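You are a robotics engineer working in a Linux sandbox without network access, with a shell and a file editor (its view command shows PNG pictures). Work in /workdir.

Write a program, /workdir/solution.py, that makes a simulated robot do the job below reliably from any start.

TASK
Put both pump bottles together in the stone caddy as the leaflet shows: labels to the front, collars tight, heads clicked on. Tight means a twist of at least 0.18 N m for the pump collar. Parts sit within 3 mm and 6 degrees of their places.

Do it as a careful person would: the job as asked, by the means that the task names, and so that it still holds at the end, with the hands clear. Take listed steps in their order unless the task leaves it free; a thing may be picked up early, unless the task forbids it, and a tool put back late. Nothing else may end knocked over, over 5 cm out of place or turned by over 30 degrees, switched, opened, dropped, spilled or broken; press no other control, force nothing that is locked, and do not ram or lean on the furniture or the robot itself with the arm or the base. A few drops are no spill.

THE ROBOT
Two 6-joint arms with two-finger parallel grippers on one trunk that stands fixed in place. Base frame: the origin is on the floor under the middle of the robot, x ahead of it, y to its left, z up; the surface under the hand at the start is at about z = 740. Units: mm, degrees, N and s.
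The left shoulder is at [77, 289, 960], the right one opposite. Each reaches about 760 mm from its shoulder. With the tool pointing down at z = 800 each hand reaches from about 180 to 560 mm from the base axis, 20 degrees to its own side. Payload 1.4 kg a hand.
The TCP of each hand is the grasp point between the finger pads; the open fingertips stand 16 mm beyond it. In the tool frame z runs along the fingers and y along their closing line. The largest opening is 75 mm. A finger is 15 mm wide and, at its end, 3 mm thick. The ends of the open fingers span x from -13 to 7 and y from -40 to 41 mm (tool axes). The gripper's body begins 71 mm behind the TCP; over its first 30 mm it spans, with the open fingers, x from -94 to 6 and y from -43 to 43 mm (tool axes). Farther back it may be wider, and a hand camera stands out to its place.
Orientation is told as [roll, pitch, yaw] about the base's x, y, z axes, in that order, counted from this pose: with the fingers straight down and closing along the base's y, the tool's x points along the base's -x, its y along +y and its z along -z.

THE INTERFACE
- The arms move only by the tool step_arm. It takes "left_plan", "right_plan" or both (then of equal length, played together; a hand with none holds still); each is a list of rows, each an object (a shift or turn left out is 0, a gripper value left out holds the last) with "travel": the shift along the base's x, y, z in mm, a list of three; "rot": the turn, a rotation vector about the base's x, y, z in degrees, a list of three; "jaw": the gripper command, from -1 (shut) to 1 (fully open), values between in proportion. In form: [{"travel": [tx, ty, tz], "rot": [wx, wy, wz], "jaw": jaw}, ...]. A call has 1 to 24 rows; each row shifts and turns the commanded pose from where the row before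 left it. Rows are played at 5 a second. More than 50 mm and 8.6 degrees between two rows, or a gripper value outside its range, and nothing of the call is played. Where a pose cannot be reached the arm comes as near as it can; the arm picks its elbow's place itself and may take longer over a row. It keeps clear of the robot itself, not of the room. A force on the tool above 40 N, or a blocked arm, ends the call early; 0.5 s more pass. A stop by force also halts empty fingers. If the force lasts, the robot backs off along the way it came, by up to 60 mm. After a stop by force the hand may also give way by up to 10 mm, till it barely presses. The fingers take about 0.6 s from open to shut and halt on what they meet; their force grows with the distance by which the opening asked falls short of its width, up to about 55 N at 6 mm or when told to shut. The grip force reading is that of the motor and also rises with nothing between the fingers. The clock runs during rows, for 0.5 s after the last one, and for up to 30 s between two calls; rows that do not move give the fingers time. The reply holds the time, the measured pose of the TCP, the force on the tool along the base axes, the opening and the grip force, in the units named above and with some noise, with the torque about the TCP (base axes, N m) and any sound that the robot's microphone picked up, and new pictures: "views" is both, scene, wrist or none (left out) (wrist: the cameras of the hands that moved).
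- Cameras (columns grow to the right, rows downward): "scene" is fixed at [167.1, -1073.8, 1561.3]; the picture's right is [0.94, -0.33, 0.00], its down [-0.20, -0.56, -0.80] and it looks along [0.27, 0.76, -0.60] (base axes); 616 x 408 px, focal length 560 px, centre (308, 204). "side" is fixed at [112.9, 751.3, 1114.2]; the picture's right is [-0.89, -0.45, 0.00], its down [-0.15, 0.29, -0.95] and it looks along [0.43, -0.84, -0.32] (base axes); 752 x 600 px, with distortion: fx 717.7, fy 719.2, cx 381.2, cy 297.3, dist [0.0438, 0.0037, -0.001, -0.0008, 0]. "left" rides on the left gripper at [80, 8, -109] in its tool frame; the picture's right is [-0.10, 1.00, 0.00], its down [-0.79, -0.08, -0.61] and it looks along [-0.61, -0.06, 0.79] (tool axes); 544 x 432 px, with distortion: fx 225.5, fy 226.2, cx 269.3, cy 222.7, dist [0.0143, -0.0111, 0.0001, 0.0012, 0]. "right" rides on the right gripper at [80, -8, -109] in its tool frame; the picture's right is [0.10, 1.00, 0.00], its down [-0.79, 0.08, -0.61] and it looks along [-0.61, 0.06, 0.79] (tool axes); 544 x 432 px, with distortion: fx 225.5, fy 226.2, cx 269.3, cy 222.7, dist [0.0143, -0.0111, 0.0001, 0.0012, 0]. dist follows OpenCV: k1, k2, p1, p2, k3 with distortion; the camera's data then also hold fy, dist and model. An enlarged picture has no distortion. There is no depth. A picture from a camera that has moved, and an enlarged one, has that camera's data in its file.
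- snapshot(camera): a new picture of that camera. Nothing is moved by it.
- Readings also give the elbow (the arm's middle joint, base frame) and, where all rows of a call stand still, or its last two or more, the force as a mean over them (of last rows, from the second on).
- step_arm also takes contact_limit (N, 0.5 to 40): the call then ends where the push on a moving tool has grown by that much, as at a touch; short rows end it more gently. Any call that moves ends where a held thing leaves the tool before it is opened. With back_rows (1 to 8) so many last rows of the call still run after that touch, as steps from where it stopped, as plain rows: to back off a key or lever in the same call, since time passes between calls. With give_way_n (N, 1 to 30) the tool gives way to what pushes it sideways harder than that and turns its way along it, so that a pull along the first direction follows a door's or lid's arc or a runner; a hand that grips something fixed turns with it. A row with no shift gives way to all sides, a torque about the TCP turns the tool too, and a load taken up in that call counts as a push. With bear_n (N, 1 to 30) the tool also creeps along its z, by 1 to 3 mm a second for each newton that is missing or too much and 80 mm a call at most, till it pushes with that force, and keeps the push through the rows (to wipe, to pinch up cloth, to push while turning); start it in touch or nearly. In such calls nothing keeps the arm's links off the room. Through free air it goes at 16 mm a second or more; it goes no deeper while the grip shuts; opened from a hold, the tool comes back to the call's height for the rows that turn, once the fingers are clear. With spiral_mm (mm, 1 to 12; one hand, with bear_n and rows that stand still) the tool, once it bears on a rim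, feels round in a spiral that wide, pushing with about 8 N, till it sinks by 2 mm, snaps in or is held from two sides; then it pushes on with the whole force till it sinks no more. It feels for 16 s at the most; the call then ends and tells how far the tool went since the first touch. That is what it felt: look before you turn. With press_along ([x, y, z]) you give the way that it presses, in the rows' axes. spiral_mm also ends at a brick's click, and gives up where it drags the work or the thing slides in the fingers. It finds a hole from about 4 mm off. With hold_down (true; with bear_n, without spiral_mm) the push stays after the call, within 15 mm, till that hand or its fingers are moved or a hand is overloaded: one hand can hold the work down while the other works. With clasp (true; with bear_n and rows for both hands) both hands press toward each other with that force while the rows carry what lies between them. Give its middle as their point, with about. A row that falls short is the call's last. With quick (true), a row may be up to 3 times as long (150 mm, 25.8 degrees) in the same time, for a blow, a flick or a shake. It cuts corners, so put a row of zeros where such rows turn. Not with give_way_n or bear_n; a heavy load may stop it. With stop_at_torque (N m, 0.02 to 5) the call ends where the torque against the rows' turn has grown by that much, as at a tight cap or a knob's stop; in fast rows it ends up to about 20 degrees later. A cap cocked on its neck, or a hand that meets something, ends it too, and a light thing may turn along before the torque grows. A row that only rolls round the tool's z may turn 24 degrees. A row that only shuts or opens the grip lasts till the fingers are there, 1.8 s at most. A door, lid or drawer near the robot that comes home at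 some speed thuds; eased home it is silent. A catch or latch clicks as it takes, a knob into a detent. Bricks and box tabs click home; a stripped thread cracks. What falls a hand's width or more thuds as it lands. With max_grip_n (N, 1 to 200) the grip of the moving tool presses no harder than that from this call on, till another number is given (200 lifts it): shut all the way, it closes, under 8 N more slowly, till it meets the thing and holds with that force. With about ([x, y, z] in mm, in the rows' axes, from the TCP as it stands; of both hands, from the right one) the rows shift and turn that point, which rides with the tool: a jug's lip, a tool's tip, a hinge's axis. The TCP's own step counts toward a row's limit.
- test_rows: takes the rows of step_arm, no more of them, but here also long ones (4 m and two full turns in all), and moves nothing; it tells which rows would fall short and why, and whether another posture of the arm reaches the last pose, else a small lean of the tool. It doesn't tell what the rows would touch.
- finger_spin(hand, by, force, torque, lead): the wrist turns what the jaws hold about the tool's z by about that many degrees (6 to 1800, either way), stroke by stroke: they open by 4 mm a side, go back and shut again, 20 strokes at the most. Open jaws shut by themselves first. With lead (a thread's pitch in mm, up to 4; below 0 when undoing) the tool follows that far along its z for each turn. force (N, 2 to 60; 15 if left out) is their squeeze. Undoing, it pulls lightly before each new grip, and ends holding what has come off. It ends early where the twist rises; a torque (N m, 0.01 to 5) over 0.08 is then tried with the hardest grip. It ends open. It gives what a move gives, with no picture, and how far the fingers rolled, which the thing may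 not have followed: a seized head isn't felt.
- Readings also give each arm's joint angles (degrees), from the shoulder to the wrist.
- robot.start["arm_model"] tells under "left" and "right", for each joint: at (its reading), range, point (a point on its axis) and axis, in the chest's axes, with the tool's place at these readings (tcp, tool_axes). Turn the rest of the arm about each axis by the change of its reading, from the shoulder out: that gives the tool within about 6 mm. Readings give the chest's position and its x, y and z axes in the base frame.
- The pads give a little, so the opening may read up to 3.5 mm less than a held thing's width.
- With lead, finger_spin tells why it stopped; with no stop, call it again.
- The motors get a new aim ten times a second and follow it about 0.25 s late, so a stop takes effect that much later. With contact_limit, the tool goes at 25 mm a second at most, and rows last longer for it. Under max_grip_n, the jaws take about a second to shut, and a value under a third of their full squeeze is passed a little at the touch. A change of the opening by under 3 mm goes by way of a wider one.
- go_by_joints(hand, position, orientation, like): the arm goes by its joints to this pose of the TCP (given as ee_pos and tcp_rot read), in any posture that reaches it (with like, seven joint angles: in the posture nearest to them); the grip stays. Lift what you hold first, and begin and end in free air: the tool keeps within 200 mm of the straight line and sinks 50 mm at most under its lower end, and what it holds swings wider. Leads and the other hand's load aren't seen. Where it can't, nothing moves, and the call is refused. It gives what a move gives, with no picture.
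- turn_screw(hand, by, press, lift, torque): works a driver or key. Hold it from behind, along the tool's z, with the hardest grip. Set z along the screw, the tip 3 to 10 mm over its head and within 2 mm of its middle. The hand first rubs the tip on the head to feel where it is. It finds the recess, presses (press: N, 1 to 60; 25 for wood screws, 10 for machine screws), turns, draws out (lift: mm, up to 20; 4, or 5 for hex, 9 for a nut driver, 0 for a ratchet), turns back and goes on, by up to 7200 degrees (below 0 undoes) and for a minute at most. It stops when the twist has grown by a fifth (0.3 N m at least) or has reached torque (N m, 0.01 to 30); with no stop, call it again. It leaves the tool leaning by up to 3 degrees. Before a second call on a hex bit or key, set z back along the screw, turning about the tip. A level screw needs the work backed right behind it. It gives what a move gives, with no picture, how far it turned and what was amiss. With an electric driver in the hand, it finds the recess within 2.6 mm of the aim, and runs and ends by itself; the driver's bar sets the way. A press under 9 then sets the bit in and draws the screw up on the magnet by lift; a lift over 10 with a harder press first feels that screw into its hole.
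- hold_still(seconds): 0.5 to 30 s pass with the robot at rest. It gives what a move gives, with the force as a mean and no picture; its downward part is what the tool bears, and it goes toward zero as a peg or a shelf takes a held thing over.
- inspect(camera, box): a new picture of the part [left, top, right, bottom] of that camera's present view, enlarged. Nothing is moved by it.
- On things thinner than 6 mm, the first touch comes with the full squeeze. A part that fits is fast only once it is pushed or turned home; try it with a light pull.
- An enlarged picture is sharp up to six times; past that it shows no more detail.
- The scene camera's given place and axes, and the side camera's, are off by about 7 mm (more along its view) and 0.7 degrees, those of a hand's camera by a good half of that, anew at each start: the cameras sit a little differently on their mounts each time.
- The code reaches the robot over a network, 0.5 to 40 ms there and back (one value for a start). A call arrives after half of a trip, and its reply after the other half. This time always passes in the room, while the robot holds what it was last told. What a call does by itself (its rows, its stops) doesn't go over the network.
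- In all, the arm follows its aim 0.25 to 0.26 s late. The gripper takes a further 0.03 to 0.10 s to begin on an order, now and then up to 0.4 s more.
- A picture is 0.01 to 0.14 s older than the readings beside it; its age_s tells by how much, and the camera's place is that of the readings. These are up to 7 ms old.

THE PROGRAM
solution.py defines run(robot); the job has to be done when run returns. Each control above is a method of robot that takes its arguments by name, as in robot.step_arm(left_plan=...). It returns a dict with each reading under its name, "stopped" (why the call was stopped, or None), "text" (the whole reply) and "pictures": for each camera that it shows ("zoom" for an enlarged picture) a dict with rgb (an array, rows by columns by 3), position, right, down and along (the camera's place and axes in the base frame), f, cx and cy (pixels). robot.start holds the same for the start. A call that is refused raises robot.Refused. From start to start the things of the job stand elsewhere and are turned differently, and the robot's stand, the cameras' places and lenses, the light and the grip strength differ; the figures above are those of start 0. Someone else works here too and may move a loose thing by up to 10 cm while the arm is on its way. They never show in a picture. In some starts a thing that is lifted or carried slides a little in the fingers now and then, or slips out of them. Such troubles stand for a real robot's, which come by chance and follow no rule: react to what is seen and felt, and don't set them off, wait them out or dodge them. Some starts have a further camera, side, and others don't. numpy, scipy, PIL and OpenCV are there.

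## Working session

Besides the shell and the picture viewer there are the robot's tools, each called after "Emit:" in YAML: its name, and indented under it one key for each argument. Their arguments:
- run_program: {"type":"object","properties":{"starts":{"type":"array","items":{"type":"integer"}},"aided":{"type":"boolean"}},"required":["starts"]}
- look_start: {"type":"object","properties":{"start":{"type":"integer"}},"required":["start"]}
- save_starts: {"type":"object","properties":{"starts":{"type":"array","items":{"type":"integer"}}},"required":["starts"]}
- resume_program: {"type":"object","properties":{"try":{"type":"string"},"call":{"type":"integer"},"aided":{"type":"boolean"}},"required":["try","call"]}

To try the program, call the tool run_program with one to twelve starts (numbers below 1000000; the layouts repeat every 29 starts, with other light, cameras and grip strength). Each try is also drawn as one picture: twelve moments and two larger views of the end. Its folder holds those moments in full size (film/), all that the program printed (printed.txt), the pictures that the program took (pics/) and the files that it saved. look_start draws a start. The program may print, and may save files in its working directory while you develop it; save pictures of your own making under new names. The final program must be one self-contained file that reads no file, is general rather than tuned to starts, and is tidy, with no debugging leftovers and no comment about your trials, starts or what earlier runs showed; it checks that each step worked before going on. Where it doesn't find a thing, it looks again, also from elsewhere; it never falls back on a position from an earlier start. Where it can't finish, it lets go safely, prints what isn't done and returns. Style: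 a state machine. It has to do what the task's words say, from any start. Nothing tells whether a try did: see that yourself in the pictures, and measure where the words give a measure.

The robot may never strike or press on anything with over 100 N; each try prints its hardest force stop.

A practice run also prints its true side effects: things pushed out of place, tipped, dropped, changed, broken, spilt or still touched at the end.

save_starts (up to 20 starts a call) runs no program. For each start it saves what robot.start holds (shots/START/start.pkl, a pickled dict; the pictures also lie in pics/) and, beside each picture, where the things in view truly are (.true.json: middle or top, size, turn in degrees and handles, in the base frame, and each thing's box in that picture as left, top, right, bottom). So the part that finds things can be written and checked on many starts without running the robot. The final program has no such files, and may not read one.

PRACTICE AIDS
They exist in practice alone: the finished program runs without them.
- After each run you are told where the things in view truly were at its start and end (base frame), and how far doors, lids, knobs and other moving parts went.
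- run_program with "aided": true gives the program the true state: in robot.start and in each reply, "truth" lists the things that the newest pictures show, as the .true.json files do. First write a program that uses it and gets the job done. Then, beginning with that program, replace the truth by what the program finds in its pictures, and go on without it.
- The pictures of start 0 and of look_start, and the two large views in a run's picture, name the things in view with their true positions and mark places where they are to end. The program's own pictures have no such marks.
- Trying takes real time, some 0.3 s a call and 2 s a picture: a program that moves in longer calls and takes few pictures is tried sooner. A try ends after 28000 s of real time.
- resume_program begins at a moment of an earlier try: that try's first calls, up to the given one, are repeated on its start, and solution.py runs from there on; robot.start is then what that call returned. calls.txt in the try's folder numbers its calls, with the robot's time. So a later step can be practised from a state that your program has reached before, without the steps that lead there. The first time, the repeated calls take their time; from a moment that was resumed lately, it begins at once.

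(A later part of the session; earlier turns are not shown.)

```bash
cd /workdir; for s in 9 7; do echo "## $s"; dev/L 023_start$s 'MOVE|SEAT|SETB|KNOWN|Error|line' | head -70; done
```

```text
## 9
[66 t32 c22] KNOWN {} lea[ 875 -129]t3 sta[ 619 -367]t3 gre[552 155]t3 amb[648 66]t3 bar[ 501 -428]t3 bar[ 365 -393]t3 col[436 104]t3 col[398 5]t3 hea[576 287]t3 hea[470 188]t3 pis[ 409 -160]t3 pis[ 625 -189]t3
[66 t32 c23] MOVE spring amber right hold 0 cost 1.5 final False lean 30.0 from [ 596. -110. 753.] to [400. -68.] pick [22. 62. 62. 28. 13. 26.]
[83 t52 c24] SETBACK set_down the right arm does not reach
[93 t54 c25] KNOWN {} lea[ 875 -129]t3 sta[ 619 -367]t3 gre[552 155]t3 amb[647 66]t3 bar[ 501 -428]t3 bar[ 365 -393]t3 col[436 104]t3 col[398 4]t3 hea[576 286]t3 hea[470 188]t3 pis[ 409 -160]t3 pis[ 625 -189]t3
[93 t54 c26] SETBACK carry there is no place for the spring in this grip
[103 t58 c27] KNOWN {} lea[ 875 -129]t3 sta[ 619 -367]t3 gre[552 155]t3 amb[647 66]t3 bar[ 501 -428]t3 bar[ 366 -393]t3 col[436 104]t3 col[398 4]t3 hea[576 286]t3 hea[471 188]t3 pis[ 409 -160]t3 pis[ 625 -189]t
[103 t58 c27] SETBACK carry there is no place for the spring in this grip
[111 t62 c28] KNOWN {} lea[ 875 -129]t3 sta[ 619 -366]t3 gre[552 155]t3 amb[647 66]t3 bar[ 501 -427]t3 bar[ 366 -393]t3 col[437 104]t3 col[398 5]t3 hea[576 286]t3 hea[471 188]t3 pis[ 409 -160]t3 pis[ 625 -189]t
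[111 t62 c29] MOVE spring amber right hold 0 cost 4.2 final False lean 91.04 from [401. -68. 878.] to [ 394. -276.] pick [ 39. 19. 105. 30. 20. 42.]
[120 t74 c29] SETBACK set_down the spring did not stay where it was put
[132 t76 c31] KNOWN {} lea[ 875 -129]t3 sta[ 618 -366]t3 gre[551 155]t3 amb[647 66]t3 bar[ 501 -427]t3 bar[ 365 -393]t3 col[436 104]t3 col[397 4]t3 hea[575 286]t3 hea[470 187]t3 pis[ 408 -160]t3 pis[ 624 -189]t
[132 t76 c32] MOVE amber amber right hold 0 cost 1.22 final True lean 60.0 from [647. 67. 794.] to [515. -89.] pick [ 29. 65. 53. 2. -16. -8.]
[160 t106 c32] SEAT amber [ 0. -0. 1.8 -0.3 -0.2 0.6] tilt 0.34 False
[160 t106 c33] MOVE green green left hold 0 cost 0.48 final True lean 54.0 from [553. 156. 794.] to [ 508. -190.] pick [ -8. 32. 110. -13. 29. 23.]
[163 t113 c33] SETBACK approach the green is not where it was
[176 t115 c35] KNOWN {} lea[ 875 -129]t3 sta[ 618 -366]t3 gre[551 155]t3 bar[ 501 -427]t3 bar[ 365 -392]t3 col[436 104]t3 col[397 5]t3 hea[575 286]t3 hea[470 188]t3 pis[ 408 -159]t3 pis[ 624 -188]t3 spr[ 359 -1
[176 t115 c36] MOVE green green left hold 0 cost 0.85 final True lean 54.0 from [551. 156. 794.] to [ 507. -191.] pick [-21. 28. 116. -20. -14. -12.]
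[215 t154 c37] SEAT green [ 0.4 0. 2.1 -0.5 -0.6 0.2] tilt 0.74 False
[215 t154 c38] MOVE barrel amber right hold 0 cost 0.52 final True lean 54.0 from [ 365. -393. 752.] to [513. -87.] pick [-38. 59. 80. 62. -22. 31.]
[245 t189 c39] SEAT barrel [ 0.1 -0. 14.1 0.2 -0.1 140.4] tilt 0.17 False
[245 t189 c40] MOVE barrel green right hold 0 cost 2.98 final True lean -60.0 from [ 501. -427. 752.] to [ 507. -190.] pick [-14. 36. 111. 9. 6. 17.]
[275 t223 c42] SEAT barrel [ -0.1 0.5 13.9 -0.3 0.5 -89.5] tilt 0.51 False
[275 t223 c43] MOVE spring amber right hold 0 cost 0.14 final True lean 18.0 from [ 360. -127. 753.] to [515. -86.] pick [ 30. 27. 124. 10. -4. -7.]
[300 t251 c44] SEAT spring [ 0. 0. 82. 0. 0. 140.3] tilt 0.0 False
[300 t251 c45] MOVE spring green right hold 0 cost 0.13 final True lean 12.0 from [ 398. -275. 753.] to [ 507. -190.] pick [ 5. 29. 119. 22. -9. -40.]
[330 t281 c46] SEAT spring [ 0. 0. 82. 0. 0. 60.] tilt 0.0 False
[330 t281 c47] MOVE piston amber right hold 0 cost 0.47 final True lean 18.0 from [ 409. -160. 764.] to [515. -86.] pick [ 21. 30. 114. 19. -10. -28.]
[360 t309 c49] SEAT piston [ -0.2 -0.4 107.8 -0.3 0.1 70. ] tilt 0.25 False
[360 t309 c49] MOVE piston green right hold 0 cost 0.61 final True lean 30.0 from [ 626. -189. 764.] to [ 507. -190.] pick [ 8. 64. 53. 37. -18. -31.]
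[387 t336 c50] SEAT piston [ -0. -0.7 108. 0.3 0.4 20. ] tilt 0.5 False
[387 t336 c51] MOVE collar amber right hold 0 cost 0.67 final True lean 24.0 from [398. 5. 755.] to [515. -86.] pick [43. 42. 99. 14. 5. 16.]
[418 t369 c52] SEAT collar [ 0.4 -0.1 101.8 -0.5 -0.4 100.1] tilt 0.54 False
[479 t488 c53] SEAT collar [ 0.2 0.2 95.7 -0.3 -0.1 100.1] tilt 0.27 True
[479 t488 c53] MOVE collar green right hold 0 cost 0.68 final True lean 24.0 from [436. 105. 755.] to [ 507. -191.] pick [48. 64. 57. 36. 9. 26.]
[512 t523 c54] SEAT collar [ 0.1 0. 101.8 0.2 -0.2 110.5] tilt 0.3 False
[568 t635 c56] SEAT collar [ -0. -0.4 95.6 -0.1 0.4 110.4] tilt 0.32 True
[568 t635 c56] MOVE head amber left hold 0 cost 0.34 final True lean 42.0 from [575. 287. 752.] to [514. -86.] pick [ -1. 45. 103. -13. 3. 2.]
[602 t670 c57] SEAT head [ -0.1 0.5 144.8 1.2 -0.7 0.3] tilt 1.41 True
[602 t670 c58] MOVE head green left hold 0 cost 1.81 final False lean 42.0 from [470. 189. 752.] to [404. 2.] pick [ -7. 36. 116. -1. 34. 50.]
[620 t688 c58] MOVE head green right hold 0 cost 0.28 final True lean 18.0 from [401. 12. 752.] to [ 507. -192.] pick [ 43. 53. 75. 53. 16. 100.]
[653 t720 c60] SEAT head [ 0.2 -0.7 144.8 0.5 0.4 -0. ] tilt 0.61 True
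## 7
[62 t30 c22] KNOWN {} lea[ 900 -216]t3 cad[ 507 -173]t3 sta[ 621 -369]t3 amb[534 78]t3 gre[607 44]t3 col[405 30]t3 hea[367 165]t3 hea[537 173]t3 pis[ 510 -524]t3 bar[ 574 -530]t3 pis[ 723 -224]t3 col[472 -10]t3
[62 t30 c23] MOVE piston green right hold 0 cost 2.58 final False lean 48.0 from [ 724. -224. 764.] to [453. 169.] pick [ 6. 71. 51. 8. -4. -3.]
[80 t55 c25] MOVE stand green right hold 0 cost 13.13 final False lean 30.0 from [ 621. -368. 778.] to [ 373. -251.] pick [-8. 54. 65. 29. -5. -7.]
[106 t82 c27] MOVE barrel green right hold 1 cost 7.04 final False lean -78.0 from [ 711. -347. 752.] to [ 483. -573.] pick [ -5. 74. 43. 31. -5. -89.]
[116 t91 c27] SETBACK approach the barrel is not between the fingers
[127 t94 c28] KNOWN {} lea[ 900 -216]t3 cad[ 505 -171]t3 sta[ 373 -250]t3 amb[532 81]t3 gre[605 47]t3 bar[ 690 -344]t3 col[402 32]t3 hea[365 168]t3 hea[534 175]t3 pis[ 508 -521]t3 bar[ 573 -527]t3 pis[456 171]t
[127 t94 c30] MOVE barrel green right hold 1 cost 5.65 final False lean 120.0 from [ 691. -344. 752.] to [ 443. -487.] pick [-6. 70. 52. 17. 18. 57.]
[151 t120 c31] MOVE stand green right hold 0 cost 0.24 final False lean 24.0 from [ 373. -250. 778.] to [ 619. -366.] pick [ 10. 8. 136. 10. 3. 9.]
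[175 t144 c33] MOVE green green right hold 0 cost 1.64 final False lean 66.0 from [604. 48. 794.] to [373. -71.] pick [ 22. 62. 61. 1. -49. -30.]
[194 t164 c34] MOVE green green right hold 0 cost 0.1 final True lean 30.0 from [375. -71. 794.] to [ 513. -120.] pick [ 29. 31. 95. 53. -31. -96.]
[229 t201 c35] SEAT green [ 0.4 -0.7 2.3 0.4 -0.1 0. ] tilt 0.39 False
[229 t201 c37] MOVE amber amber right hold 0 cost 1.54 final False lean 66.0 from [531. 81. 794.] to [373. -71.] pick [ 48. 48. 89. -19. 36. 19.]
[248 t220 c38] MOVE amber amber right hold 0 cost 0.03 final True lean 18.0 from [373. -70. 794.] to [ 496. -222.] pick [ 35. 30. 95. 53. -19. -93.]
[281 t257 c39] SEAT amber [ 0.3 -0.4 2. 0.4 -0.1 -0.1] tilt 0.44 False
[281 t257 c40] MOVE barrel green right hold 0 cost 0.47 final True lean 54.0 from [ 412. -531. 752.] to [ 515. -120.] pick [-56. 58. 79. 51. -28. 67.]
[312 t292 c41] SEAT barrel [ 0.1 0.1 13.8 0. -0.2 0.2] tilt 0.21 False
[312 t292 c42] MOVE barrel amber right hold 0 cost 2.98 final True lean 84.0 from [ 572. -528. 752.] to [ 497. -222.] pick [-34. 71. 45. 46. -8. 63.]
[339 t325 c43] SEAT barrel [ 0.1 0. 14. 0.1 -0.3 50.1] tilt 0.31 False
[339 t325 c43] MOVE spring green right hold 0 cost 0.11 final True lean 18.0 from [ 476. -330. 753.] to [ 516. -119.] pick [ -3. 38. 104. 21. 10. 34.]
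[364 t354 c44] SEAT spring [ 0. 0. 82. 0. 0. 39.9] tilt 0.0 False
[364 t354 c45] MOVE spring amber right hold 0 cost 0.09 final True lean 12.0 from [ 351. -363. 753.] to [ 497. -222.] pick [-12. 22. 131. 14. -7. -30.]
[392 t381 c46] SEAT spring [ 0. 0. 82. -0. -0. -149.9] tilt 0.0 False
[392 t381 c47] MOVE piston green right hold 0 cost 0.47 final True lean 18.0 from [ 508. -522. 764.] to [ 516. -120.] pick [-28. 60. 57. 60. -19. -90.]
[423 t411 c48] SEAT piston [ -0.4 0.3 107.8 0. 0.3 -149.3] tilt 0.25 False
[423 t411 c49] MOVE piston amber right hold 0 cost 0.66 final True lean 36.0 from [459. 172. 764.] to [ 497. -222.] pick [49. 66. 52. 24. -6. -8.]
[454 t442 c50] SEAT piston [ 0.3 0.2 108.2 0.1 0.2 -179.3] tilt 0.13 False
[454 t442 c51] MOVE collar green right hold 0 cost 0.59 final True lean 18.0 from [402. 32. 755.] to [ 516. -119.] pick [46. 55. 72. 47. 16. 79.]
[481 t473 c52] SEAT collar [ -0.5 0.1 101.8 -0.1 0.2 0.6] tilt 0.2 False
[537 t586 c52] SEAT collar [-0.8 0.2 95.7 0. 0.2 0.5] tilt 0.19 True
[537 t586 c53] MOVE collar amber right hold 0 cost 0.54 final True lean 12.0 from [469. -9. 754.] to [ 497. -221.] pick [35. 61. 61. 44. 3. 21.]
[579 t627 c55] SEAT collar [ -0.4 0.2 101.9 0. 0.2 -0.1] tilt 0.16 False
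[635 t736 c56] SEAT collar [-0.4 0.3 95.8 0.1 0.2 0.5] tilt 0.21 True
[635 t736 c57] MOVE head green left hold 0 cost 0.46 final True lean 48.0 from [364. 167. 752.] to [ 516. -120.] pick [ -4. 33. 126. 21. 47. 88.]
[697 t795 c59] SEAT head [ -0.4 -0.6 145.2 -2.1 0.3 0.3] tilt 2.16 True
[697 t795 c60] MOVE head amber left hold 0 cost 1.87 final False lean 42.0 from [534. 175. 752.] to [402. 4.] pick [-13. 45. 104. -7. 8. 12.]
[715 t812 c60] MOVE head amber right hold 0 cost 0.28 final True lean 12.0 from [393. 9. 752.] to [ 496. -222.] pick [ 43. 52. 77. 50. -14. -99.]
[752 t852 c61] SEAT head [ 0. 0. 144.9 -0.4 0. 0.5] tilt 0.42 True
```

```bash
cd /workdir && ls && wc -l src/*.py && cat src/00_head.py src/10_shapes.py
```

```text
dev
exp
old
pics
runs
shots
solution.py
src
start0
tmp
   112 src/00_head.py
   194 src/10_shapes.py
   226 src/20_vision.py
    96 src/30_arm.py
   230 src/40_belief.py
    89 src/45_scene.py
   222 src/50_rig.py
   304 src/55_plan.py
   242 src/60_find.py
   476 src/70_job.py
  2191 total
"""Assembles the two pump bottles in the stone caddy, step by step as the leaflet shows.

The outlines of the things are fitted to enlarged pictures. A Kalman filter gathers these fits
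into one belief about the things, the cameras and the errors of both arms; all moves are planned
in that belief. The job itself is the state machine at the end of the file.

Units are mm, degrees, N and s. A pose is a 4x4 matrix in the robot's base frame.
"""
import contextlib
import copy
import functools
import itertools
import math
from collections import Counter, namedtuple

import cv2
import numpy as np
from scipy.sparse.csgraph import dijkstra
from scipy.spatial import ConvexHull
from scipy.spatial.transform import Rotation

cv2.setNumThreads(1)

# ---------------------------------------------------------------------------- geometry

X, Y, Z = range(3)
UP = np.array([0.0, 0.0, 1.0])
DEG = math.pi / 180
TABLE = 740.0
norm = np.linalg.norm


def unit(v):
    v = np.asarray(v, float)
    return v / np.maximum(norm(v, axis=-1, keepdims=True), 1e-12)


def pose(turn=np.eye(3), place=(0, 0, 0)):
    matrix = np.eye(4)
    matrix[:3, :3] = turn[:3, :3]
    matrix[:3, 3] = place
    return matrix


def shift(x=0.0, y=0.0, z=0.0):
    return pose(place=(x, y, z))


def spin(axis, degrees):
    """The turn about a coordinate axis, for one angle or an array of them."""
    a, b = (axis + 1) % 3, (axis + 2) % 3
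    matrix = np.zeros(np.shape(degrees) + (4, 4)) + np.eye(4)
    matrix[..., a, a] = matrix[..., b, b] = np.cos(np.radians(degrees))
    matrix[..., b, a] = np.sin(np.radians(degrees))
    matrix[..., a, b] = -matrix[..., b, a]
    return matrix


def rot(vector):
    return cv2.Rodrigues(np.asarray(vector, float) * DEG)[0]


def rotvec(matrix):
    return Rotation.from_matrix(matrix[..., :3, :3]).as_rotvec(degrees=True)


def inv(matrix):
    return np.linalg.inv(matrix)


def apply(matrix, points):
    """Points moved by one pose, or by each of an array of poses."""
    place = matrix[:3, 3] if matrix.ndim == 2 else matrix[..., None, :3, 3]
    return np.asarray(points, float) @ matrix[..., :3, :3].swapaxes(-1, -2) + place


def screw(step):
    """The pose of a six-vector of shift and rotation vector."""
    return pose(rot(step[3:]), step[:3])


def unscrew(matrix):
    return np.r_[matrix[:3, 3], rotvec(matrix)]


def carried(local):
    """Takes a small step of a frame to the step of a frame that rides on it at the given pose."""
    back = local[:3, :3].T
    x, y, z = local[:3, 3] * DEG
    matrix = np.zeros((6, 6))
    matrix[:3, :3] = matrix[3:, 3:] = back
    matrix[:3, 3:] = back @ [[0, z, -y], [-z, 0, x], [y, -x, 0]]
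    return matrix


def angle(a, b):
    return np.degrees(np.arccos(np.clip((unit(a) * unit(b)).sum(-1), -1, 1)))


def swing(a, b):
    """The shortest rotation that takes direction a to direction b."""
    return rot(unit(np.cross(a, b)) * angle(a, b))


def wrap(degrees):
    return (degrees + 180) % 360 - 180


def heading(vector):
    return math.degrees(math.atan2(vector[1], vector[0]))


# ---------------------------------------------------------------------------- shapes


class Solid:
    """A convex piece of a thing."""

    def __init__(self, points):
        self.points = np.asarray(points, float)
        hull = ConvexHull(self.points)
        self.planes = hull.equations[np.unique(hull.equations.round(4), axis=0, return_index=True)[1]]
        self.middle = self.points.mean(0)
        self.radius = norm(self.points - self.middle, axis=1).max()
        face, corner = np.nonzero(hull.neighbors > np.arange(hull.nsimplex)[:, None])
        sides = hull.equations[np.c_[face, hull.neighbors[face, corner]]]
        ends = np.c_[hull.simplices[face, (corner + 1) % 3], hull.simplices[face, (corner + 2) % 3]]
        bent = (sides[:, 0, :3] * sides[:, 1, :3]).sum(1) < 0.99999
        self.edges, self.sides = self.points[ends[bent]], sides[bent]

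    def hides(self, eye, points, grow):
        """Which points lie in or behind this piece, seen from the eye."""
        rays = points - eye
        result = np.zeros(len(points), bool)
        reach = np.clip(rays @ (self.middle - eye) / (rays * rays).sum(1), 0, 1)
        near = norm(eye + reach[:, None] * rays - self.middle, axis=1) < self.radius + abs(grow)
        if near.any():
            height = self.planes[:, :3] @ eye + self.planes[:, 3] - grow
            slope = rays[near] @ self.planes[:, :3].T + 1e-12
            crossing = -height / slope
            enter = np.where(slope < 0, crossing, 0).max(1)
            leave = np.where(slope > 0, crossing, 1).min(1)
            result[near] = np.maximum(enter, 0) < np.minimum(leave, 1)
        return result

    def outline(self, eye):
        """The edges of the silhouette, each running so that edge x ray points outwards."""
        edges = self.edges[(self.sides @ np.r_[eye, 1] > 0).sum(1) == 1]
        a, b = edges[:, 0], edges[:, 1]
        inward = (np.cross(b - a, a - eye) * (a - self.middle)).sum(1) < 0
        edges[inward] = edges[inward, ::-1]
        return edges


class Shape:
    """Convex pieces, lines on their faces, and the change of colour that sets the whole off.

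    rough is how far the true outline may stray from this one, and either how much an edge counts whose
    colours change the other way. A coiled shape is seen by its texture.
    """

    def __init__(self, pieces, tint, marks=(), rough=0.15, either=0.2, coiled=False):
        self.solids = [Solid(piece) for piece in pieces]
        self.tint, self.rough, self.either, self.coiled = np.array(tint, np.float32), rough, either, coiled
        self.marks = [np.stack([loop, np.roll(loop, 1, 0)], 1) for loop in marks]
        self.points = np.vstack(pieces)
        self.middle = (self.points.min(0) + self.points.max(0)) / 2
        self.radius = norm(self.points - self.middle, axis=1).max()

    def hides(self, eye, points, grow=-0.05):
        return np.any([solid.hides(eye, points, grow) for solid in self.solids], axis=0)

    def contour(self, eye, count):
        """Points spread evenly over the edges that the eye sees, their tangents, and which are outermost."""
        edges = np.vstack([solid.outline(eye) for solid in self.solids] + self.marks)
        a, b = edges[:, 0], edges[:, 1]
        length = norm(unit(a - eye) - unit(b - eye), axis=1) + 1e-12
        at = (np.arange(count) + 0.5) / count * length.sum()
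        edge = np.searchsorted(length.cumsum(), at)
        points = b[edge] + (a - b)[edge] * ((length.cumsum()[edge] - at) / length[edge])[:, None]
        tangents = unit(b - a)[edge]
        beyond = points + 0.8 * unit(np.cross(tangents, points - eye))
        outer = ~self.hides(eye, eye + 3 * (beyond - eye))
        seen = ~self.hides(eye, points) & (outer | bool(self.marks))
        return points[seen], tangents[seen], outer[seen]


def ring(radius, z, count=40):
    turn = np.arange(count) * 2 * math.pi / count
    return np.c_[radius * np.cos(turn), radius * np.sin(turn), np.full(count, float(z))]


def lathe(*profile):
    return np.vstack([ring(radius, z) for radius, z in profile])


def oblong(half_x, half_y, corner, z, x=0.0, y=0.0):
    """A level rectangle with rounded corners."""
    points = []
    for quarter, (sx, sy) in enumerate(((1, 1), (-1, 1), (-1, -1), (1, -1))):
        for turn in np.radians([0, 45, 90]) + quarter * math.pi / 2:
            points.append([x + sx * (half_x - corner) + corner * math.cos(turn),
                           y + sy * (half_y - corner) + corner * math.sin(turn), z])
    return np.array(points)


def box(xs, ys, zs):
    return np.array(list(itertools.product(xs, ys, zs)), float)


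def spout(*sections):
    """Upright sections (y, half width, half height, middle height) along the y axis."""
    return np.vstack([oblong(wide, high, 0.55 * high, y, y=z)[:, [0, 2, 1]] for y, wide, high, z in sections])


def bottle_shape(tint):
    body = np.vstack([oblong(25, 25, 6.8, 0), oblong(25, 25, 6.8, 81), ring(16.6, 94.7)])
    return Shape([body, lathe((16.6, 93.7), (17, 99.3), (16.55, 108))], tint, [ring(13.6, 108)], rough=0.25, either=0.5)


def finger_pieces(side, gap):
    """One finger as its own hand's camera sees it, in the tool frame."""
    sections = [box(xs, side * (gap / 2 + np.array(ys)), [z]) for z, xs, ys in (
        (16, (-5, 4), (0, 2.2)), (14, (-7.5, 6), (0, 2.7)), (-11.9, (-31, 6), (0.8, 7)), (-53, (-68, 6), (3, 23.7)))]
    return [np.vstack(sections[:3]), np.vstack(sections[2:])]


DARK = (-0.45, -0.45, -0.1)
POCKET_X = {"amber": -52.0, "green": 52.0}
FINGER_SHAPES = {side: Shape(finger_pieces(side, 0), DARK) for side in (-1, 1)}
GRIPPER_SHAPE = Shape([box((-94, 6), (-60, 60), (-92, -53)), box((-74, -14), (-30, 30), (-190, -90))], DARK)
SHAPES = {
    "leaflet": Shape([box((-210, 210), (-1, 1), (0, 307)), apply(spin(X, 30), box((-210, 210), (0, 193), (0, 3)))],
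                     (0.4, 0.4, 0.4), rough=2.0),
    "caddy": Shape([np.vstack([oblong(100 - bevel, 47.9 - bevel, 2.5, z)
                               for bevel, z in ((1, 3.8), (0, 4.8), (0, 31), (1, 32))])], DARK, rough=0.3),
    "stand": Shape([box((-70, 70), (-35, 35), (0, 76))], (0.6, -0.4, -0.8),
                   [ring(13.8, 76) + [x, 0, 0] for x in (-35, 35)], rough=0.5),
    "amber": bottle_shape((0.6, -0.4, -0.6)),
    "green": bottle_shape((-1, 1.2, -0.6)),
    "barrel": Shape([lathe((2.05, 0), (2.85, 0.8), (2.85, 57)), lathe((3.8, 56.2), (13.05, 64.1), (13.05, 95)),
                     lathe((16.2, 94), (16.2, 97)), lathe((13.2, 96), (13.2, 106))], (-1.2, -1.2, 2.8),
                    [ring(10.2, 106), ring(13.2, 106), ring(16.2, 94), ring(16.2, 97)], either=0.8),
    "spring": Shape([lathe((7.8, 0), (8.3, 0.7), (8.3, 25.3), (7.8, 26))], (0.4, 0.4, 0.4), rough=0.4, coiled=True),
    "piston": Shape([lathe((9.67, 0), (9.67, 2.2)), lathe((8.8, 1), (8.8, 9)), lathe((8.8, 7), (9.65, 8.5), (9.65, 9.5)),
                     lathe((5.6, 8.5), (5.6, 47), (4.7, 48))], (-0.7, 0, 0.7), [ring(3, 48)]),
    "collar": Shape([lathe((20.5, 0), (20.7, 18.3), (17.45, 21.5)), lathe((17.07, 20.5), (17.07, 27.2), (14.84, 29.3))],
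                    DARK, [ring(6.1, 29.3)], rough=0.2),
    "head": Shape([lathe((10.73, 0), (10.73, 9.4)), lathe((13.67, 8.4), (17, 12.84), (17, 21.5), (14.04, 25)),
                   spout((-12, 10.6, 4.8, 18.6), (-27.8, 7.8, 3.2, 20), (-38, 4.8, 3.25, 18.2))],
                  DARK, [ring(14.04, 25)], rough=0.25),
}

# The ways in which a thing can rest, as the direction in it that then points down. It is laid out in the first.
UPRIGHT, UPSIDE_DOWN, ON_SIDE = (0, 0, -1), (0, 1e-6, 1), (1, 0, 0)
RESTS = {
    "caddy": [UPRIGHT],
    "stand": [UPRIGHT],
    "amber": [UPRIGHT, ON_SIDE],
    "green": [UPRIGHT, ON_SIDE],
    "barrel": [(0, -0.995, -0.105), UPSIDE_DOWN],
    "spring": [UPRIGHT, ON_SIDE],
    "piston": [UPRIGHT, (0.994, 0, 0.107)],
    "collar": [UPRIGHT, ON_SIDE, UPSIDE_DOWN],
    "head": [UPRIGHT, (0.945, -0.326, 0), (-0.945, -0.326, 0), UPSIDE_DOWN],
}
ROLL_STEPS = {"amber": 90, "green": 90, "head": 360}


def resting(kind, attitude, place, level=TABLE):
    """The pose of a thing that rests in this attitude, with its middle over the place."""
    shape, attitude = SHAPES[kind], pose(attitude)
    return shift(*(place[:2] - apply(attitude, shape.middle)[:2]), level - apply(attitude, shape.points)[:, 2].min()) @ attitude


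# For keeping clear, a thing is a few blocks with rounded corners along its own z axis.
Block = namedtuple("Block", "half_x half_y corner foot top y", defaults=[0.0])


def post(radius, foot, top):
    return Block(radius, radius, radius, foot, top)


def block_distance(points, block):
    dx = abs(points[..., 0]) - block.half_x + block.corner
    dy = abs(points[..., 1] - block.y) - block.half_y + block.corner
    flat = np.hypot(np.maximum(dx, 0), np.maximum(dy, 0)) + np.minimum(np.maximum(dx, dy), 0) - block.corner
    high = abs(points[..., 2] - (block.foot + block.top) / 2) - (block.top - block.foot) / 2
    return np.hypot(np.maximum(flat, 0), np.maximum(high, 0)) + np.minimum(np.maximum(flat, high), 0)


BOTTLE_BLOCKS = [Block(25, 25, 7, 0, 88), post(17, 88, 108)]
BLOCKS = {
    "leaflet": [Block(214, 4, 0, 0, 310)],
    "caddy": [Block(100, 48, 2, 0, 32)],
    "stand": [Block(70, 35, 0, 0, 76)],
    "amber": BOTTLE_BLOCKS,
    "green": BOTTLE_BLOCKS,
    "barrel": [post(3, 0, 60), post(16.2, 94, 97), post(13.2, 60, 106)],
    "spring": [post(8.4, 0, 26)],
    "piston": [post(9.7, 0, 10), post(5.6, 10, 48)],
    "collar": [post(20.7, 0, 29.3)],
    "head": [post(17, 0, 25), Block(8, 13, 4, 14, 24, -25)],
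}
```

```bash
cd /workdir && cat src/20_vision.py src/30_arm.py
```

```text
# ---------------------------------------------------------------------------- pictures

PIXEL_CENTRE = 0.5
BLACK_LEVEL = 12.0
CONTOUR_POINTS = 260
INDEPENDENT_POINTS = 30


def camera_pose(data):
    return pose(Rotation.from_matrix(np.c_[data["right"], data["down"], data["along"]]).as_matrix(), data["position"])


def morph(image, operation, size):
    kernel = cv2.getStructuringElement(cv2.MORPH_ELLIPSE, (max(int(size) | 1, 3),) * 2)
    if image.dtype == bool:
        return cv2.morphologyEx(image.astype(np.uint8), operation, kernel) > 0
    return cv2.morphologyEx(image, operation, kernel)


class Picture:
    """An undistorted picture, with the camera that took it."""

    def __init__(self, camera, data):
        self.camera, self.rgb = camera, np.ascontiguousarray(data["rgb"], np.uint8)
        self.f, self.centre = data["f"], np.array([data["cx"], data["cy"]]) - PIXEL_CENTRE
        self.size = np.array(self.rgb.shape[1::-1])
        if data.get("dist") is not None:
            given = np.array([[self.f, 0, self.centre[0]], [0, data["fy"], self.centre[1]], [0, 0, 1]])
            ideal = given.copy()
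            ideal[1, 1] = self.f
            maps = cv2.initUndistortRectifyMap(given, np.asarray(data["dist"], float), None, ideal,
                                               self.rgb.shape[1::-1], cv2.CV_32FC1)
            self.rgb = cv2.remap(self.rgb, *maps, cv2.INTER_CUBIC, borderMode=cv2.BORDER_REPLICATE)
        self.smooth = cv2.GaussianBlur(self.rgb.astype(np.float32), (0, 0), 0.7)

    def pixels(self, local):
        return self.f * local[..., :2] / np.maximum(local[..., 2:], 1) + self.centre

    def project(self, points):
        return self.pixels(apply(inv(self.camera.pose), points))

    def on_level(self, pixels, z):
        """Where the rays through these pixels meet the level plane at height z."""
        eye = self.camera.pose
        flat = (np.asarray(pixels, float) - self.centre) / self.f
        rays = unit(np.concatenate([flat, np.ones_like(flat[..., :1])], -1)) @ eye[:3, :3].T
        return eye[:3, 3] + rays * (z - eye[2, 3]) / np.minimum(rays[..., 2:], -0.02)

    def holds(self, pixels, border=3):
        return ((pixels > border) & (pixels < self.size - 1 - border)).all(-1)

    def sample(self, pixels):
        pixels = pixels.astype(np.float32)
        return cv2.remap(self.smooth, pixels[..., 0], pixels[..., 1], cv2.INTER_LINEAR,
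                         borderMode=cv2.BORDER_REPLICATE)

    def showing(self, image):
        other = copy.copy(self)
        other.smooth = image
        return other

    def reduced(self, factor):
        other = self.showing(cv2.resize(self.smooth, None, fx=factor, fy=factor, interpolation=cv2.INTER_AREA))
        other.f, other.centre = self.f * factor, (self.centre + PIXEL_CENTRE) * factor - PIXEL_CENTRE
        other.size = np.array(other.smooth.shape[1::-1])
        return other

    def adopt(self, other, mask):
        """A mask of another picture from the same place, as it lies in this one."""
        scale = self.f / other.f
        return cv2.warpAffine(mask.astype(np.uint8), np.c_[scale * np.eye(2), self.centre - scale * other.centre],
                              self.smooth.shape[1::-1]) > 0

    def scale_at(self, point):
        """Pixels per mm."""
        return self.f / max(apply(inv(self.camera.pose), point)[2], 40)

    def silhouette(self, shape, placed, grow=0.0):
        mask = np.zeros(self.smooth.shape[:2], np.uint8)
        seen = inv(self.camera.pose) @ placed
        for solid in shape.solids:
            local = apply(seen, solid.points)
            if local[:, 2].min() > 5:
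                corners = cv2.convexHull((16 * self.pixels(local)).astype(np.int32))
                cv2.fillConvexPoly(mask, corners, 1, shift=4)
                if grow:
                    cv2.polylines(mask, [corners], True, 1, math.ceil(2 * grow * self.f / local[:, 2].mean()), shift=4)
        return mask > 0

    def tones(self, bare):
        """Masks of the colours that stand out from the bare table, and the lightness against it."""
        logs = np.log(self.smooth + BLACK_LEVEL)
        logs -= np.median(logs[bare], axis=0)
        red, blue, light = logs[..., 0] - logs[..., 1], logs[..., 2] - logs[..., 1], logs.mean(2)
        tones = {"warm": (red > 0.11) & (red - blue > 0.2), "green": (red + blue < -0.25) & (red < -0.1),
                 "blue": blue - red > 0.42}
        tones["grey"] = ((blue - red > 0.055) | (light < -0.9)) & ~np.any(list(tones.values()), axis=0)
        return tones, light

    def coils(self, scale):
        """The same view, bright where wires lie side by side; scale is in pixels per mm."""
        shrink = min(1.0, 3.5 / scale)
        grey = cv2.resize(self.smooth.mean(2), None, fx=shrink, fy=shrink, interpolation=cv2.INTER_AREA)
        bright, dark = (morph(grey, way, 2 + 2 * scale * shrink) for way in (cv2.MORPH_CLOSE, cv2.MORPH_OPEN))
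        wires = np.clip((bright - dark) / (bright + 3 * BLACK_LEVEL) - 0.06, 0, 0.15) * 1000
        filled = cv2.GaussianBlur(morph(wires, cv2.MORPH_CLOSE, 5.5 * scale * shrink), (0, 0), 0.8)
        return self.showing(cv2.merge([cv2.resize(filled, self.rgb.shape[1::-1], interpolation=cv2.INTER_CUBIC)
                                       .clip(0)] * 3))


class Trace:
    """The contour of a shape, placed in a camera's frame, as it should appear in a picture."""

    def __init__(self, picture, shape, placed, hidden, count):
        points, tangents, outer = shape.contour(inv(placed)[:3, 3], count)
        local = apply(placed, points)
        pixels = picture.pixels(local)
        seen = picture.holds(pixels) & (local[:, 2] > 20)
        seen[seen] = ~hidden(local[seen])
        self.share = seen[outer].sum() / max(outer.sum(), 1)
        self.picture, self.shape = picture, shape
        self.pixels, self.outer = pixels[seen], outer[seen]
        planes = np.cross(tangents[seen] @ placed[:3, :3].T, local[seen])
        planes /= np.maximum(norm(planes[:, :2], axis=1, keepdims=True), 1e-9)
        self.normals = planes[:, :2]
        pull = planes * picture.f / local[seen, 2:] @ placed[:3, :3]
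        self.slopes = np.c_[pull, np.cross(points[seen], pull) * DEG]

    def contrast(self, inside, outside):
        """How much the change of colour across the contour looks like this shape's edge."""
        change = 2 * (inside - outside) / (inside + outside + 2 * BLACK_LEVEL)
        size = np.sqrt((change * change) @ np.full(3, 1 / 3, np.float32))
        return np.where(self.outer[:, None], np.clip(change @ self.shape.tint, self.shape.either * size, 2 * size), size)

    def measure(self, reach):
        """The offset along each normal to the most likely edge, and that edge's contrast."""
        steps = np.arange(-math.ceil(reach) - 2, math.ceil(reach) + 3)
        line = self.pixels[:, None] + steps[:, None] * self.normals[:, None]
        along = self.normals[:, None, ::-1] * [1.3, -1.3]
        colours = sum(self.picture.sample(line + side * along) for side in (-1.5, -0.5, 0.5, 1.5)) / 4
        slope = norm(colours[:, :-2] - colours[:, 2:], axis=2)
        before, here, after = slope[:, :-2], slope[:, 1:-1], slope[:, 2:]
        peak = 0.5 * (before - after) / np.minimum(before - 2 * here + after, -1e-6)
        offsets = steps[2:-2] + np.clip(peak, -0.5, 0.5)
        strength = self.contrast(colours[:, :-4], colours[:, 4:]) * ((here >= before) & (here >= after))
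        best = np.argmax(strength / (strength + 0.3) * np.exp(-0.7 * (offsets / reach) ** 2), axis=1)
        index = np.arange(len(best))
        return offsets[index, best], strength[index, best]

    def sweep(self, shifts, stride):
        """How well the contour matches the picture at each of these shifts."""
        blurred = self.picture.showing(cv2.GaussianBlur(self.picture.smooth, (0, 0), 0.35 * stride))
        sides = [blurred.sample((self.pixels + side * stride * self.normals)[:, None] + shifts) for side in (-0.8, 0.8)]
        strength = self.contrast(*sides)
        return np.average(strength / (strength + 0.2), 0, np.where(self.outer, 1, 0.3))


class Fit:
    """A shape fitted to a picture, from a placement in the camera's frame and its covariance.

    step is the change to that placement and information what the picture tells about it. share is
    the part of the outline that is in view, and match the part of that on which an edge was found.
    """

    def __init__(self, picture, shape, placed, spread, hidden):
        self.shape, self.placed, self.spread, self.hidden = shape, placed, spread, hidden
        self.scale = picture.f / max(apply(placed, shape.middle)[2], 40)
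        self.picture = picture.coils(self.scale) if shape.coiled else picture
        self.noise = math.hypot(0.4, shape.rough * self.scale)
        self.step, self.information, self.match, self.share, self.surprise = np.zeros(6), None, 0.0, 0.0, 0.0
        self.count = CONTOUR_POINTS
        self.retrace()
        self.count = int(CONTOUR_POINTS * np.clip(0.7 * CONTOUR_POINTS / (len(self.trace.outer) + 1), 1, 4))
        if self.retrace():
            last = max(2.0, 2.5 * self.noise)
            first = max(self.search(), 1.5 * last)
            for reach in [first, *np.geomspace(first, last, 2 + int(2.2 * math.log(first / last)))]:
                if not self.retrace():
                    self.match = 0.0
                    return
                self.improve(reach)

    def retrace(self):
        self.trace = Trace(self.picture, self.shape, self.placed @ screw(self.step), self.hidden, self.count)
        self.share = self.trace.share
        return self.trace.outer.sum() >= 15

    def search(self):
        """Slides the contour to its best match; returns how far its points may then still be off."""
        middles = self.picture.pixels(np.array([apply(self.placed @ screw(step), self.shape.middle)
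                                                for step in 0.1 * np.eye(7, 6)]))
        drift = 10 * (middles[:6] - middles[6]).T
        across = drift @ self.spread @ drift.T
        gain = self.spread @ drift.T @ inv(across)
        slopes = self.trace.slopes
        stray = math.sqrt(np.mean((slopes @ (self.spread - gain @ drift @ self.spread) * slopes).sum(1)))
        reach = 3.5 * math.sqrt(np.linalg.eigvalsh(across)[1])
        stride = max(1.5, min(max(stray, self.noise), 2.5 * self.scale), reach / 28)
        steps = np.arange(-math.ceil(reach / stride), math.ceil(reach / stride) + 1) * stride
        shifts = np.stack(np.meshgrid(steps, steps), -1).reshape(-1, 2)
        odds = (shifts @ inv(across) * shifts).sum(1)
        shifts, odds = shifts[odds < 13], odds[odds < 13]
        self.step = gain @ shifts[np.argmax(self.trace.sweep(shifts, stride) * (1 - 0.012 * odds))]
        return min(max(1.5 * stride, 2.5 * stray), 8 * self.scale, 40)

    def improve(self, reach):
        """A robust Gauss-Newton step; the seventh unknown is how much the outline seems swollen."""
        trace = self.trace
        offsets, strength = trace.measure(reach)
        slopes = np.c_[trace.slopes, trace.outer]
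        prior = np.zeros((7, 7))
        prior[:6, :6], prior[6, 6] = inv(self.spread), (0.5 * self.noise) ** -2
        trust = strength / (strength + 0.08) * np.where(trace.outer, 1, 0.4)
        trust *= INDEPENDENT_POINTS / math.sqrt(CONTOUR_POINTS * self.count) / max(self.noise, 0.25 * reach) ** 2
        change = np.zeros(7)
        for width in (0.9, 0.6, 0.5):
            weights = trust / (1 + ((offsets - slopes @ change) / (width * reach)) ** 2) ** 2
            normal = slopes.T @ (slopes * weights[:, None])
            change = np.linalg.solve(normal + prior, slopes.T @ (weights * offsets) - prior[:, :6] @ self.step)
        self.step = self.step + change[:6]
        self.information = normal[:6, :6] - np.outer(normal[6, :6], normal[6, :6]) / (normal[6, 6] + prior[6, 6])
        self.found = (abs(offsets - slopes @ change) < 2 * self.noise) & (strength > 0.05)
        self.match = self.found[trace.outer].mean()
        self.surprise = self.step @ prior[:6, :6] @ self.step


# ---------------------------------------------------------------------------- kinematics

HANDS = ("left", "right")
SIDE = {"left": 1, "right": -1}
SHOULDER = {"left": np.array([60.0, 300.0, 960.0]), "right": np.array([60.0, -300.0, 960.0])}
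UPPER_ARM, FOREARM, WRIST, SHOULDER_OFFSET, FOREARM_BEND = 264.0, 252.24, 74.0, 20.0, 13.76
WRIST_TO_TCP = np.array([44.0, 0.0, 166.3])
LOWEST = np.array([-148.0, -88.0, 20.0, -88.0, -88.0, -118.0])
HIGHEST = np.array([148.0, 118.0, 175.0, 88.0, 88.0, 118.0])
STIFFNESS = np.array([300.0, 300, 300, 20, 20, 20])  # N m per radian
TOOL_DOWN = spin(Y, 180)


def links(joints):
    """The poses of upper arm, forearm, wrist and tool, seen from the shoulder, for one posture or many."""
    upper = spin(Z, joints[..., 0]) @ shift(x=SHOULDER_OFFSET) @ spin(Y, joints[..., 1])
    forearm = upper @ shift(z=UPPER_ARM) @ spin(Y, joints[..., 2] - FOREARM_BEND)
    wrist = forearm @ shift(z=FOREARM) @ spin(Y, joints[..., 3] + FOREARM_BEND)
    tool = wrist @ shift(z=WRIST) @ spin(X, joints[..., 4]) @ spin(Z, joints[..., 5]) @ shift(*WRIST_TO_TCP)
    return upper, forearm, wrist, tool


def forward(joints):
    return links(joints)[-1]


def inverse(tools):
    """Joint angles for tool poses seen from the shoulder. Beyond reach the elbow comes out under its range."""
    turn = tools[..., :3, :3]
    wrist = tools[..., :3, 3] - turn @ WRIST_TO_TCP
    bearing = np.arctan2(wrist[..., 1], wrist[..., 0])
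    cos, sin = np.cos(bearing)[..., None], np.sin(bearing)[..., None]
    outward, across = cos * turn[..., 0, :] + sin * turn[..., 1, :], cos * turn[..., 1, :] - sin * turn[..., 0, :]
    pitch = np.arctan2(outward[..., 2], turn[..., 2, 2]) % (2 * math.pi)
    out = np.hypot(wrist[..., 0], wrist[..., 1]) - SHOULDER_OFFSET - WRIST * np.sin(pitch)
    high = wrist[..., 2] - WRIST * np.cos(pitch)
    stretch = (out ** 2 + high ** 2 - UPPER_ARM ** 2 - FOREARM ** 2) / (2 * UPPER_ARM * FOREARM)
    bend = np.arccos(np.clip(stretch, -1, 1))
    upper = np.arctan2(out, high) - np.arctan2(FOREARM * np.sin(bend), UPPER_ARM + FOREARM * np.cos(bend))
    elbow = bend + FOREARM_BEND * DEG - np.maximum(stretch - 1, 0)
    sideways, roll = -np.arcsin(np.clip(across[..., 2], -1, 1)), np.arctan2(across[..., 0], across[..., 1])
    return np.degrees(np.stack([bearing, upper, elbow, pitch - upper - elbow, sideways, roll], -1))


def yielding(joints, force, point):
    """How far the soft joints give way to an upward force at a point seen from the shoulder."""
    steps = forward(joints + 0.01 * np.eye(6)) @ inv(forward(joints))
    levers = (apply(steps, [point])[:, 0, 2] - point[2]) / (10 * DEG)
    return np.degrees(force * levers / STIFFNESS)


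def leeway(joints):
    """Degrees left to the nearest joint limit; a nearly straight elbow counts by the reach that is left."""
    room = np.minimum(joints - LOWEST, HIGHEST - joints).min(-1)
    bend = np.maximum(joints[..., 2] - FOREARM_BEND, 0)
    return np.minimum(room, 0.0196 * bend ** 2 - 1)


# Sections of a finger: z, x of its sloping edge, thickness. Its straight edge is at FINGER_FRONT.
FINGER = np.array([[16, -6, 2.5], [-12, -31, 6.5], [-27, -45, 13], [-40, -60, 19], [-51, -94, 24], [-68, -94, 24]])
FINGER_FRONT = 6.0
PAD = np.array([-1.5, 0.0, 8.0])
FULL_GAP = 75.0
TIP_BALLS = 16
LINK_BALLS = [np.array([(0, 0, z, 48.0) for z in np.linspace(0, UPPER_ARM, 6)]),
              np.array([(0, 0, z, 45.0) for z in np.linspace(50, FOREARM, 5)]),
              np.array([(50, 0, 0, 45.0), (50, 0, WRIST, 45.0)])]


@functools.lru_cache
def hand_balls(gap):
    """Balls (x, y, z, radius) in the tool frame that fill the fingers, the gripper and its camera.

    They are the more generous the farther they lie from the pads, where the pose is known best.
    The first TIP_BALLS of them are the fingertips.
    """
    balls = []
    for z in (14.5, 9, 3, -4, -12, -22, -33, -45, -58):
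        back, thick = (np.interp(-z, -FINGER[:, 0], FINGER[:, k]) for k in (1, 2))
        count = 2 + int((FINGER_FRONT - back - thick) / max(14, 1.3 * thick))
        for x in np.linspace(back + thick / 2, FINGER_FRONT - thick / 2, count):
            balls += [(x, side * (gap + thick) / 2, z, thick / 2) for side in (-1, 1)]
    balls += [(-88, side * (gap / 2 + y), -58, 8) for side in (-1, 1) for y in (5, 19)]
    balls += [(x, y, -78, 15) for x in (-84, -58, -31, -5) for y in (-32, -11, 11, 32)]
    balls += [(-44, 0, z, 30) for z in (-105, -135, -165)] + [(-83, 0, -98, 18)]
    balls += [(x, 0, -120, 12) for x in (0, 20, 40, 60)] + [(88, y, -120, 19) for y in (-7, 7)]
    balls = np.array(balls, float)
    balls[:, 3] += 0.025 * norm(balls[:, [0, 2]] - PAD[[0, 2]], axis=1)
    return balls


def place_balls(poses, balls):
    places = apply(poses, balls[:, :3])
    return np.concatenate([places, np.broadcast_to(balls[:, 3:], places.shape[:-1] + (1,))], -1)
```

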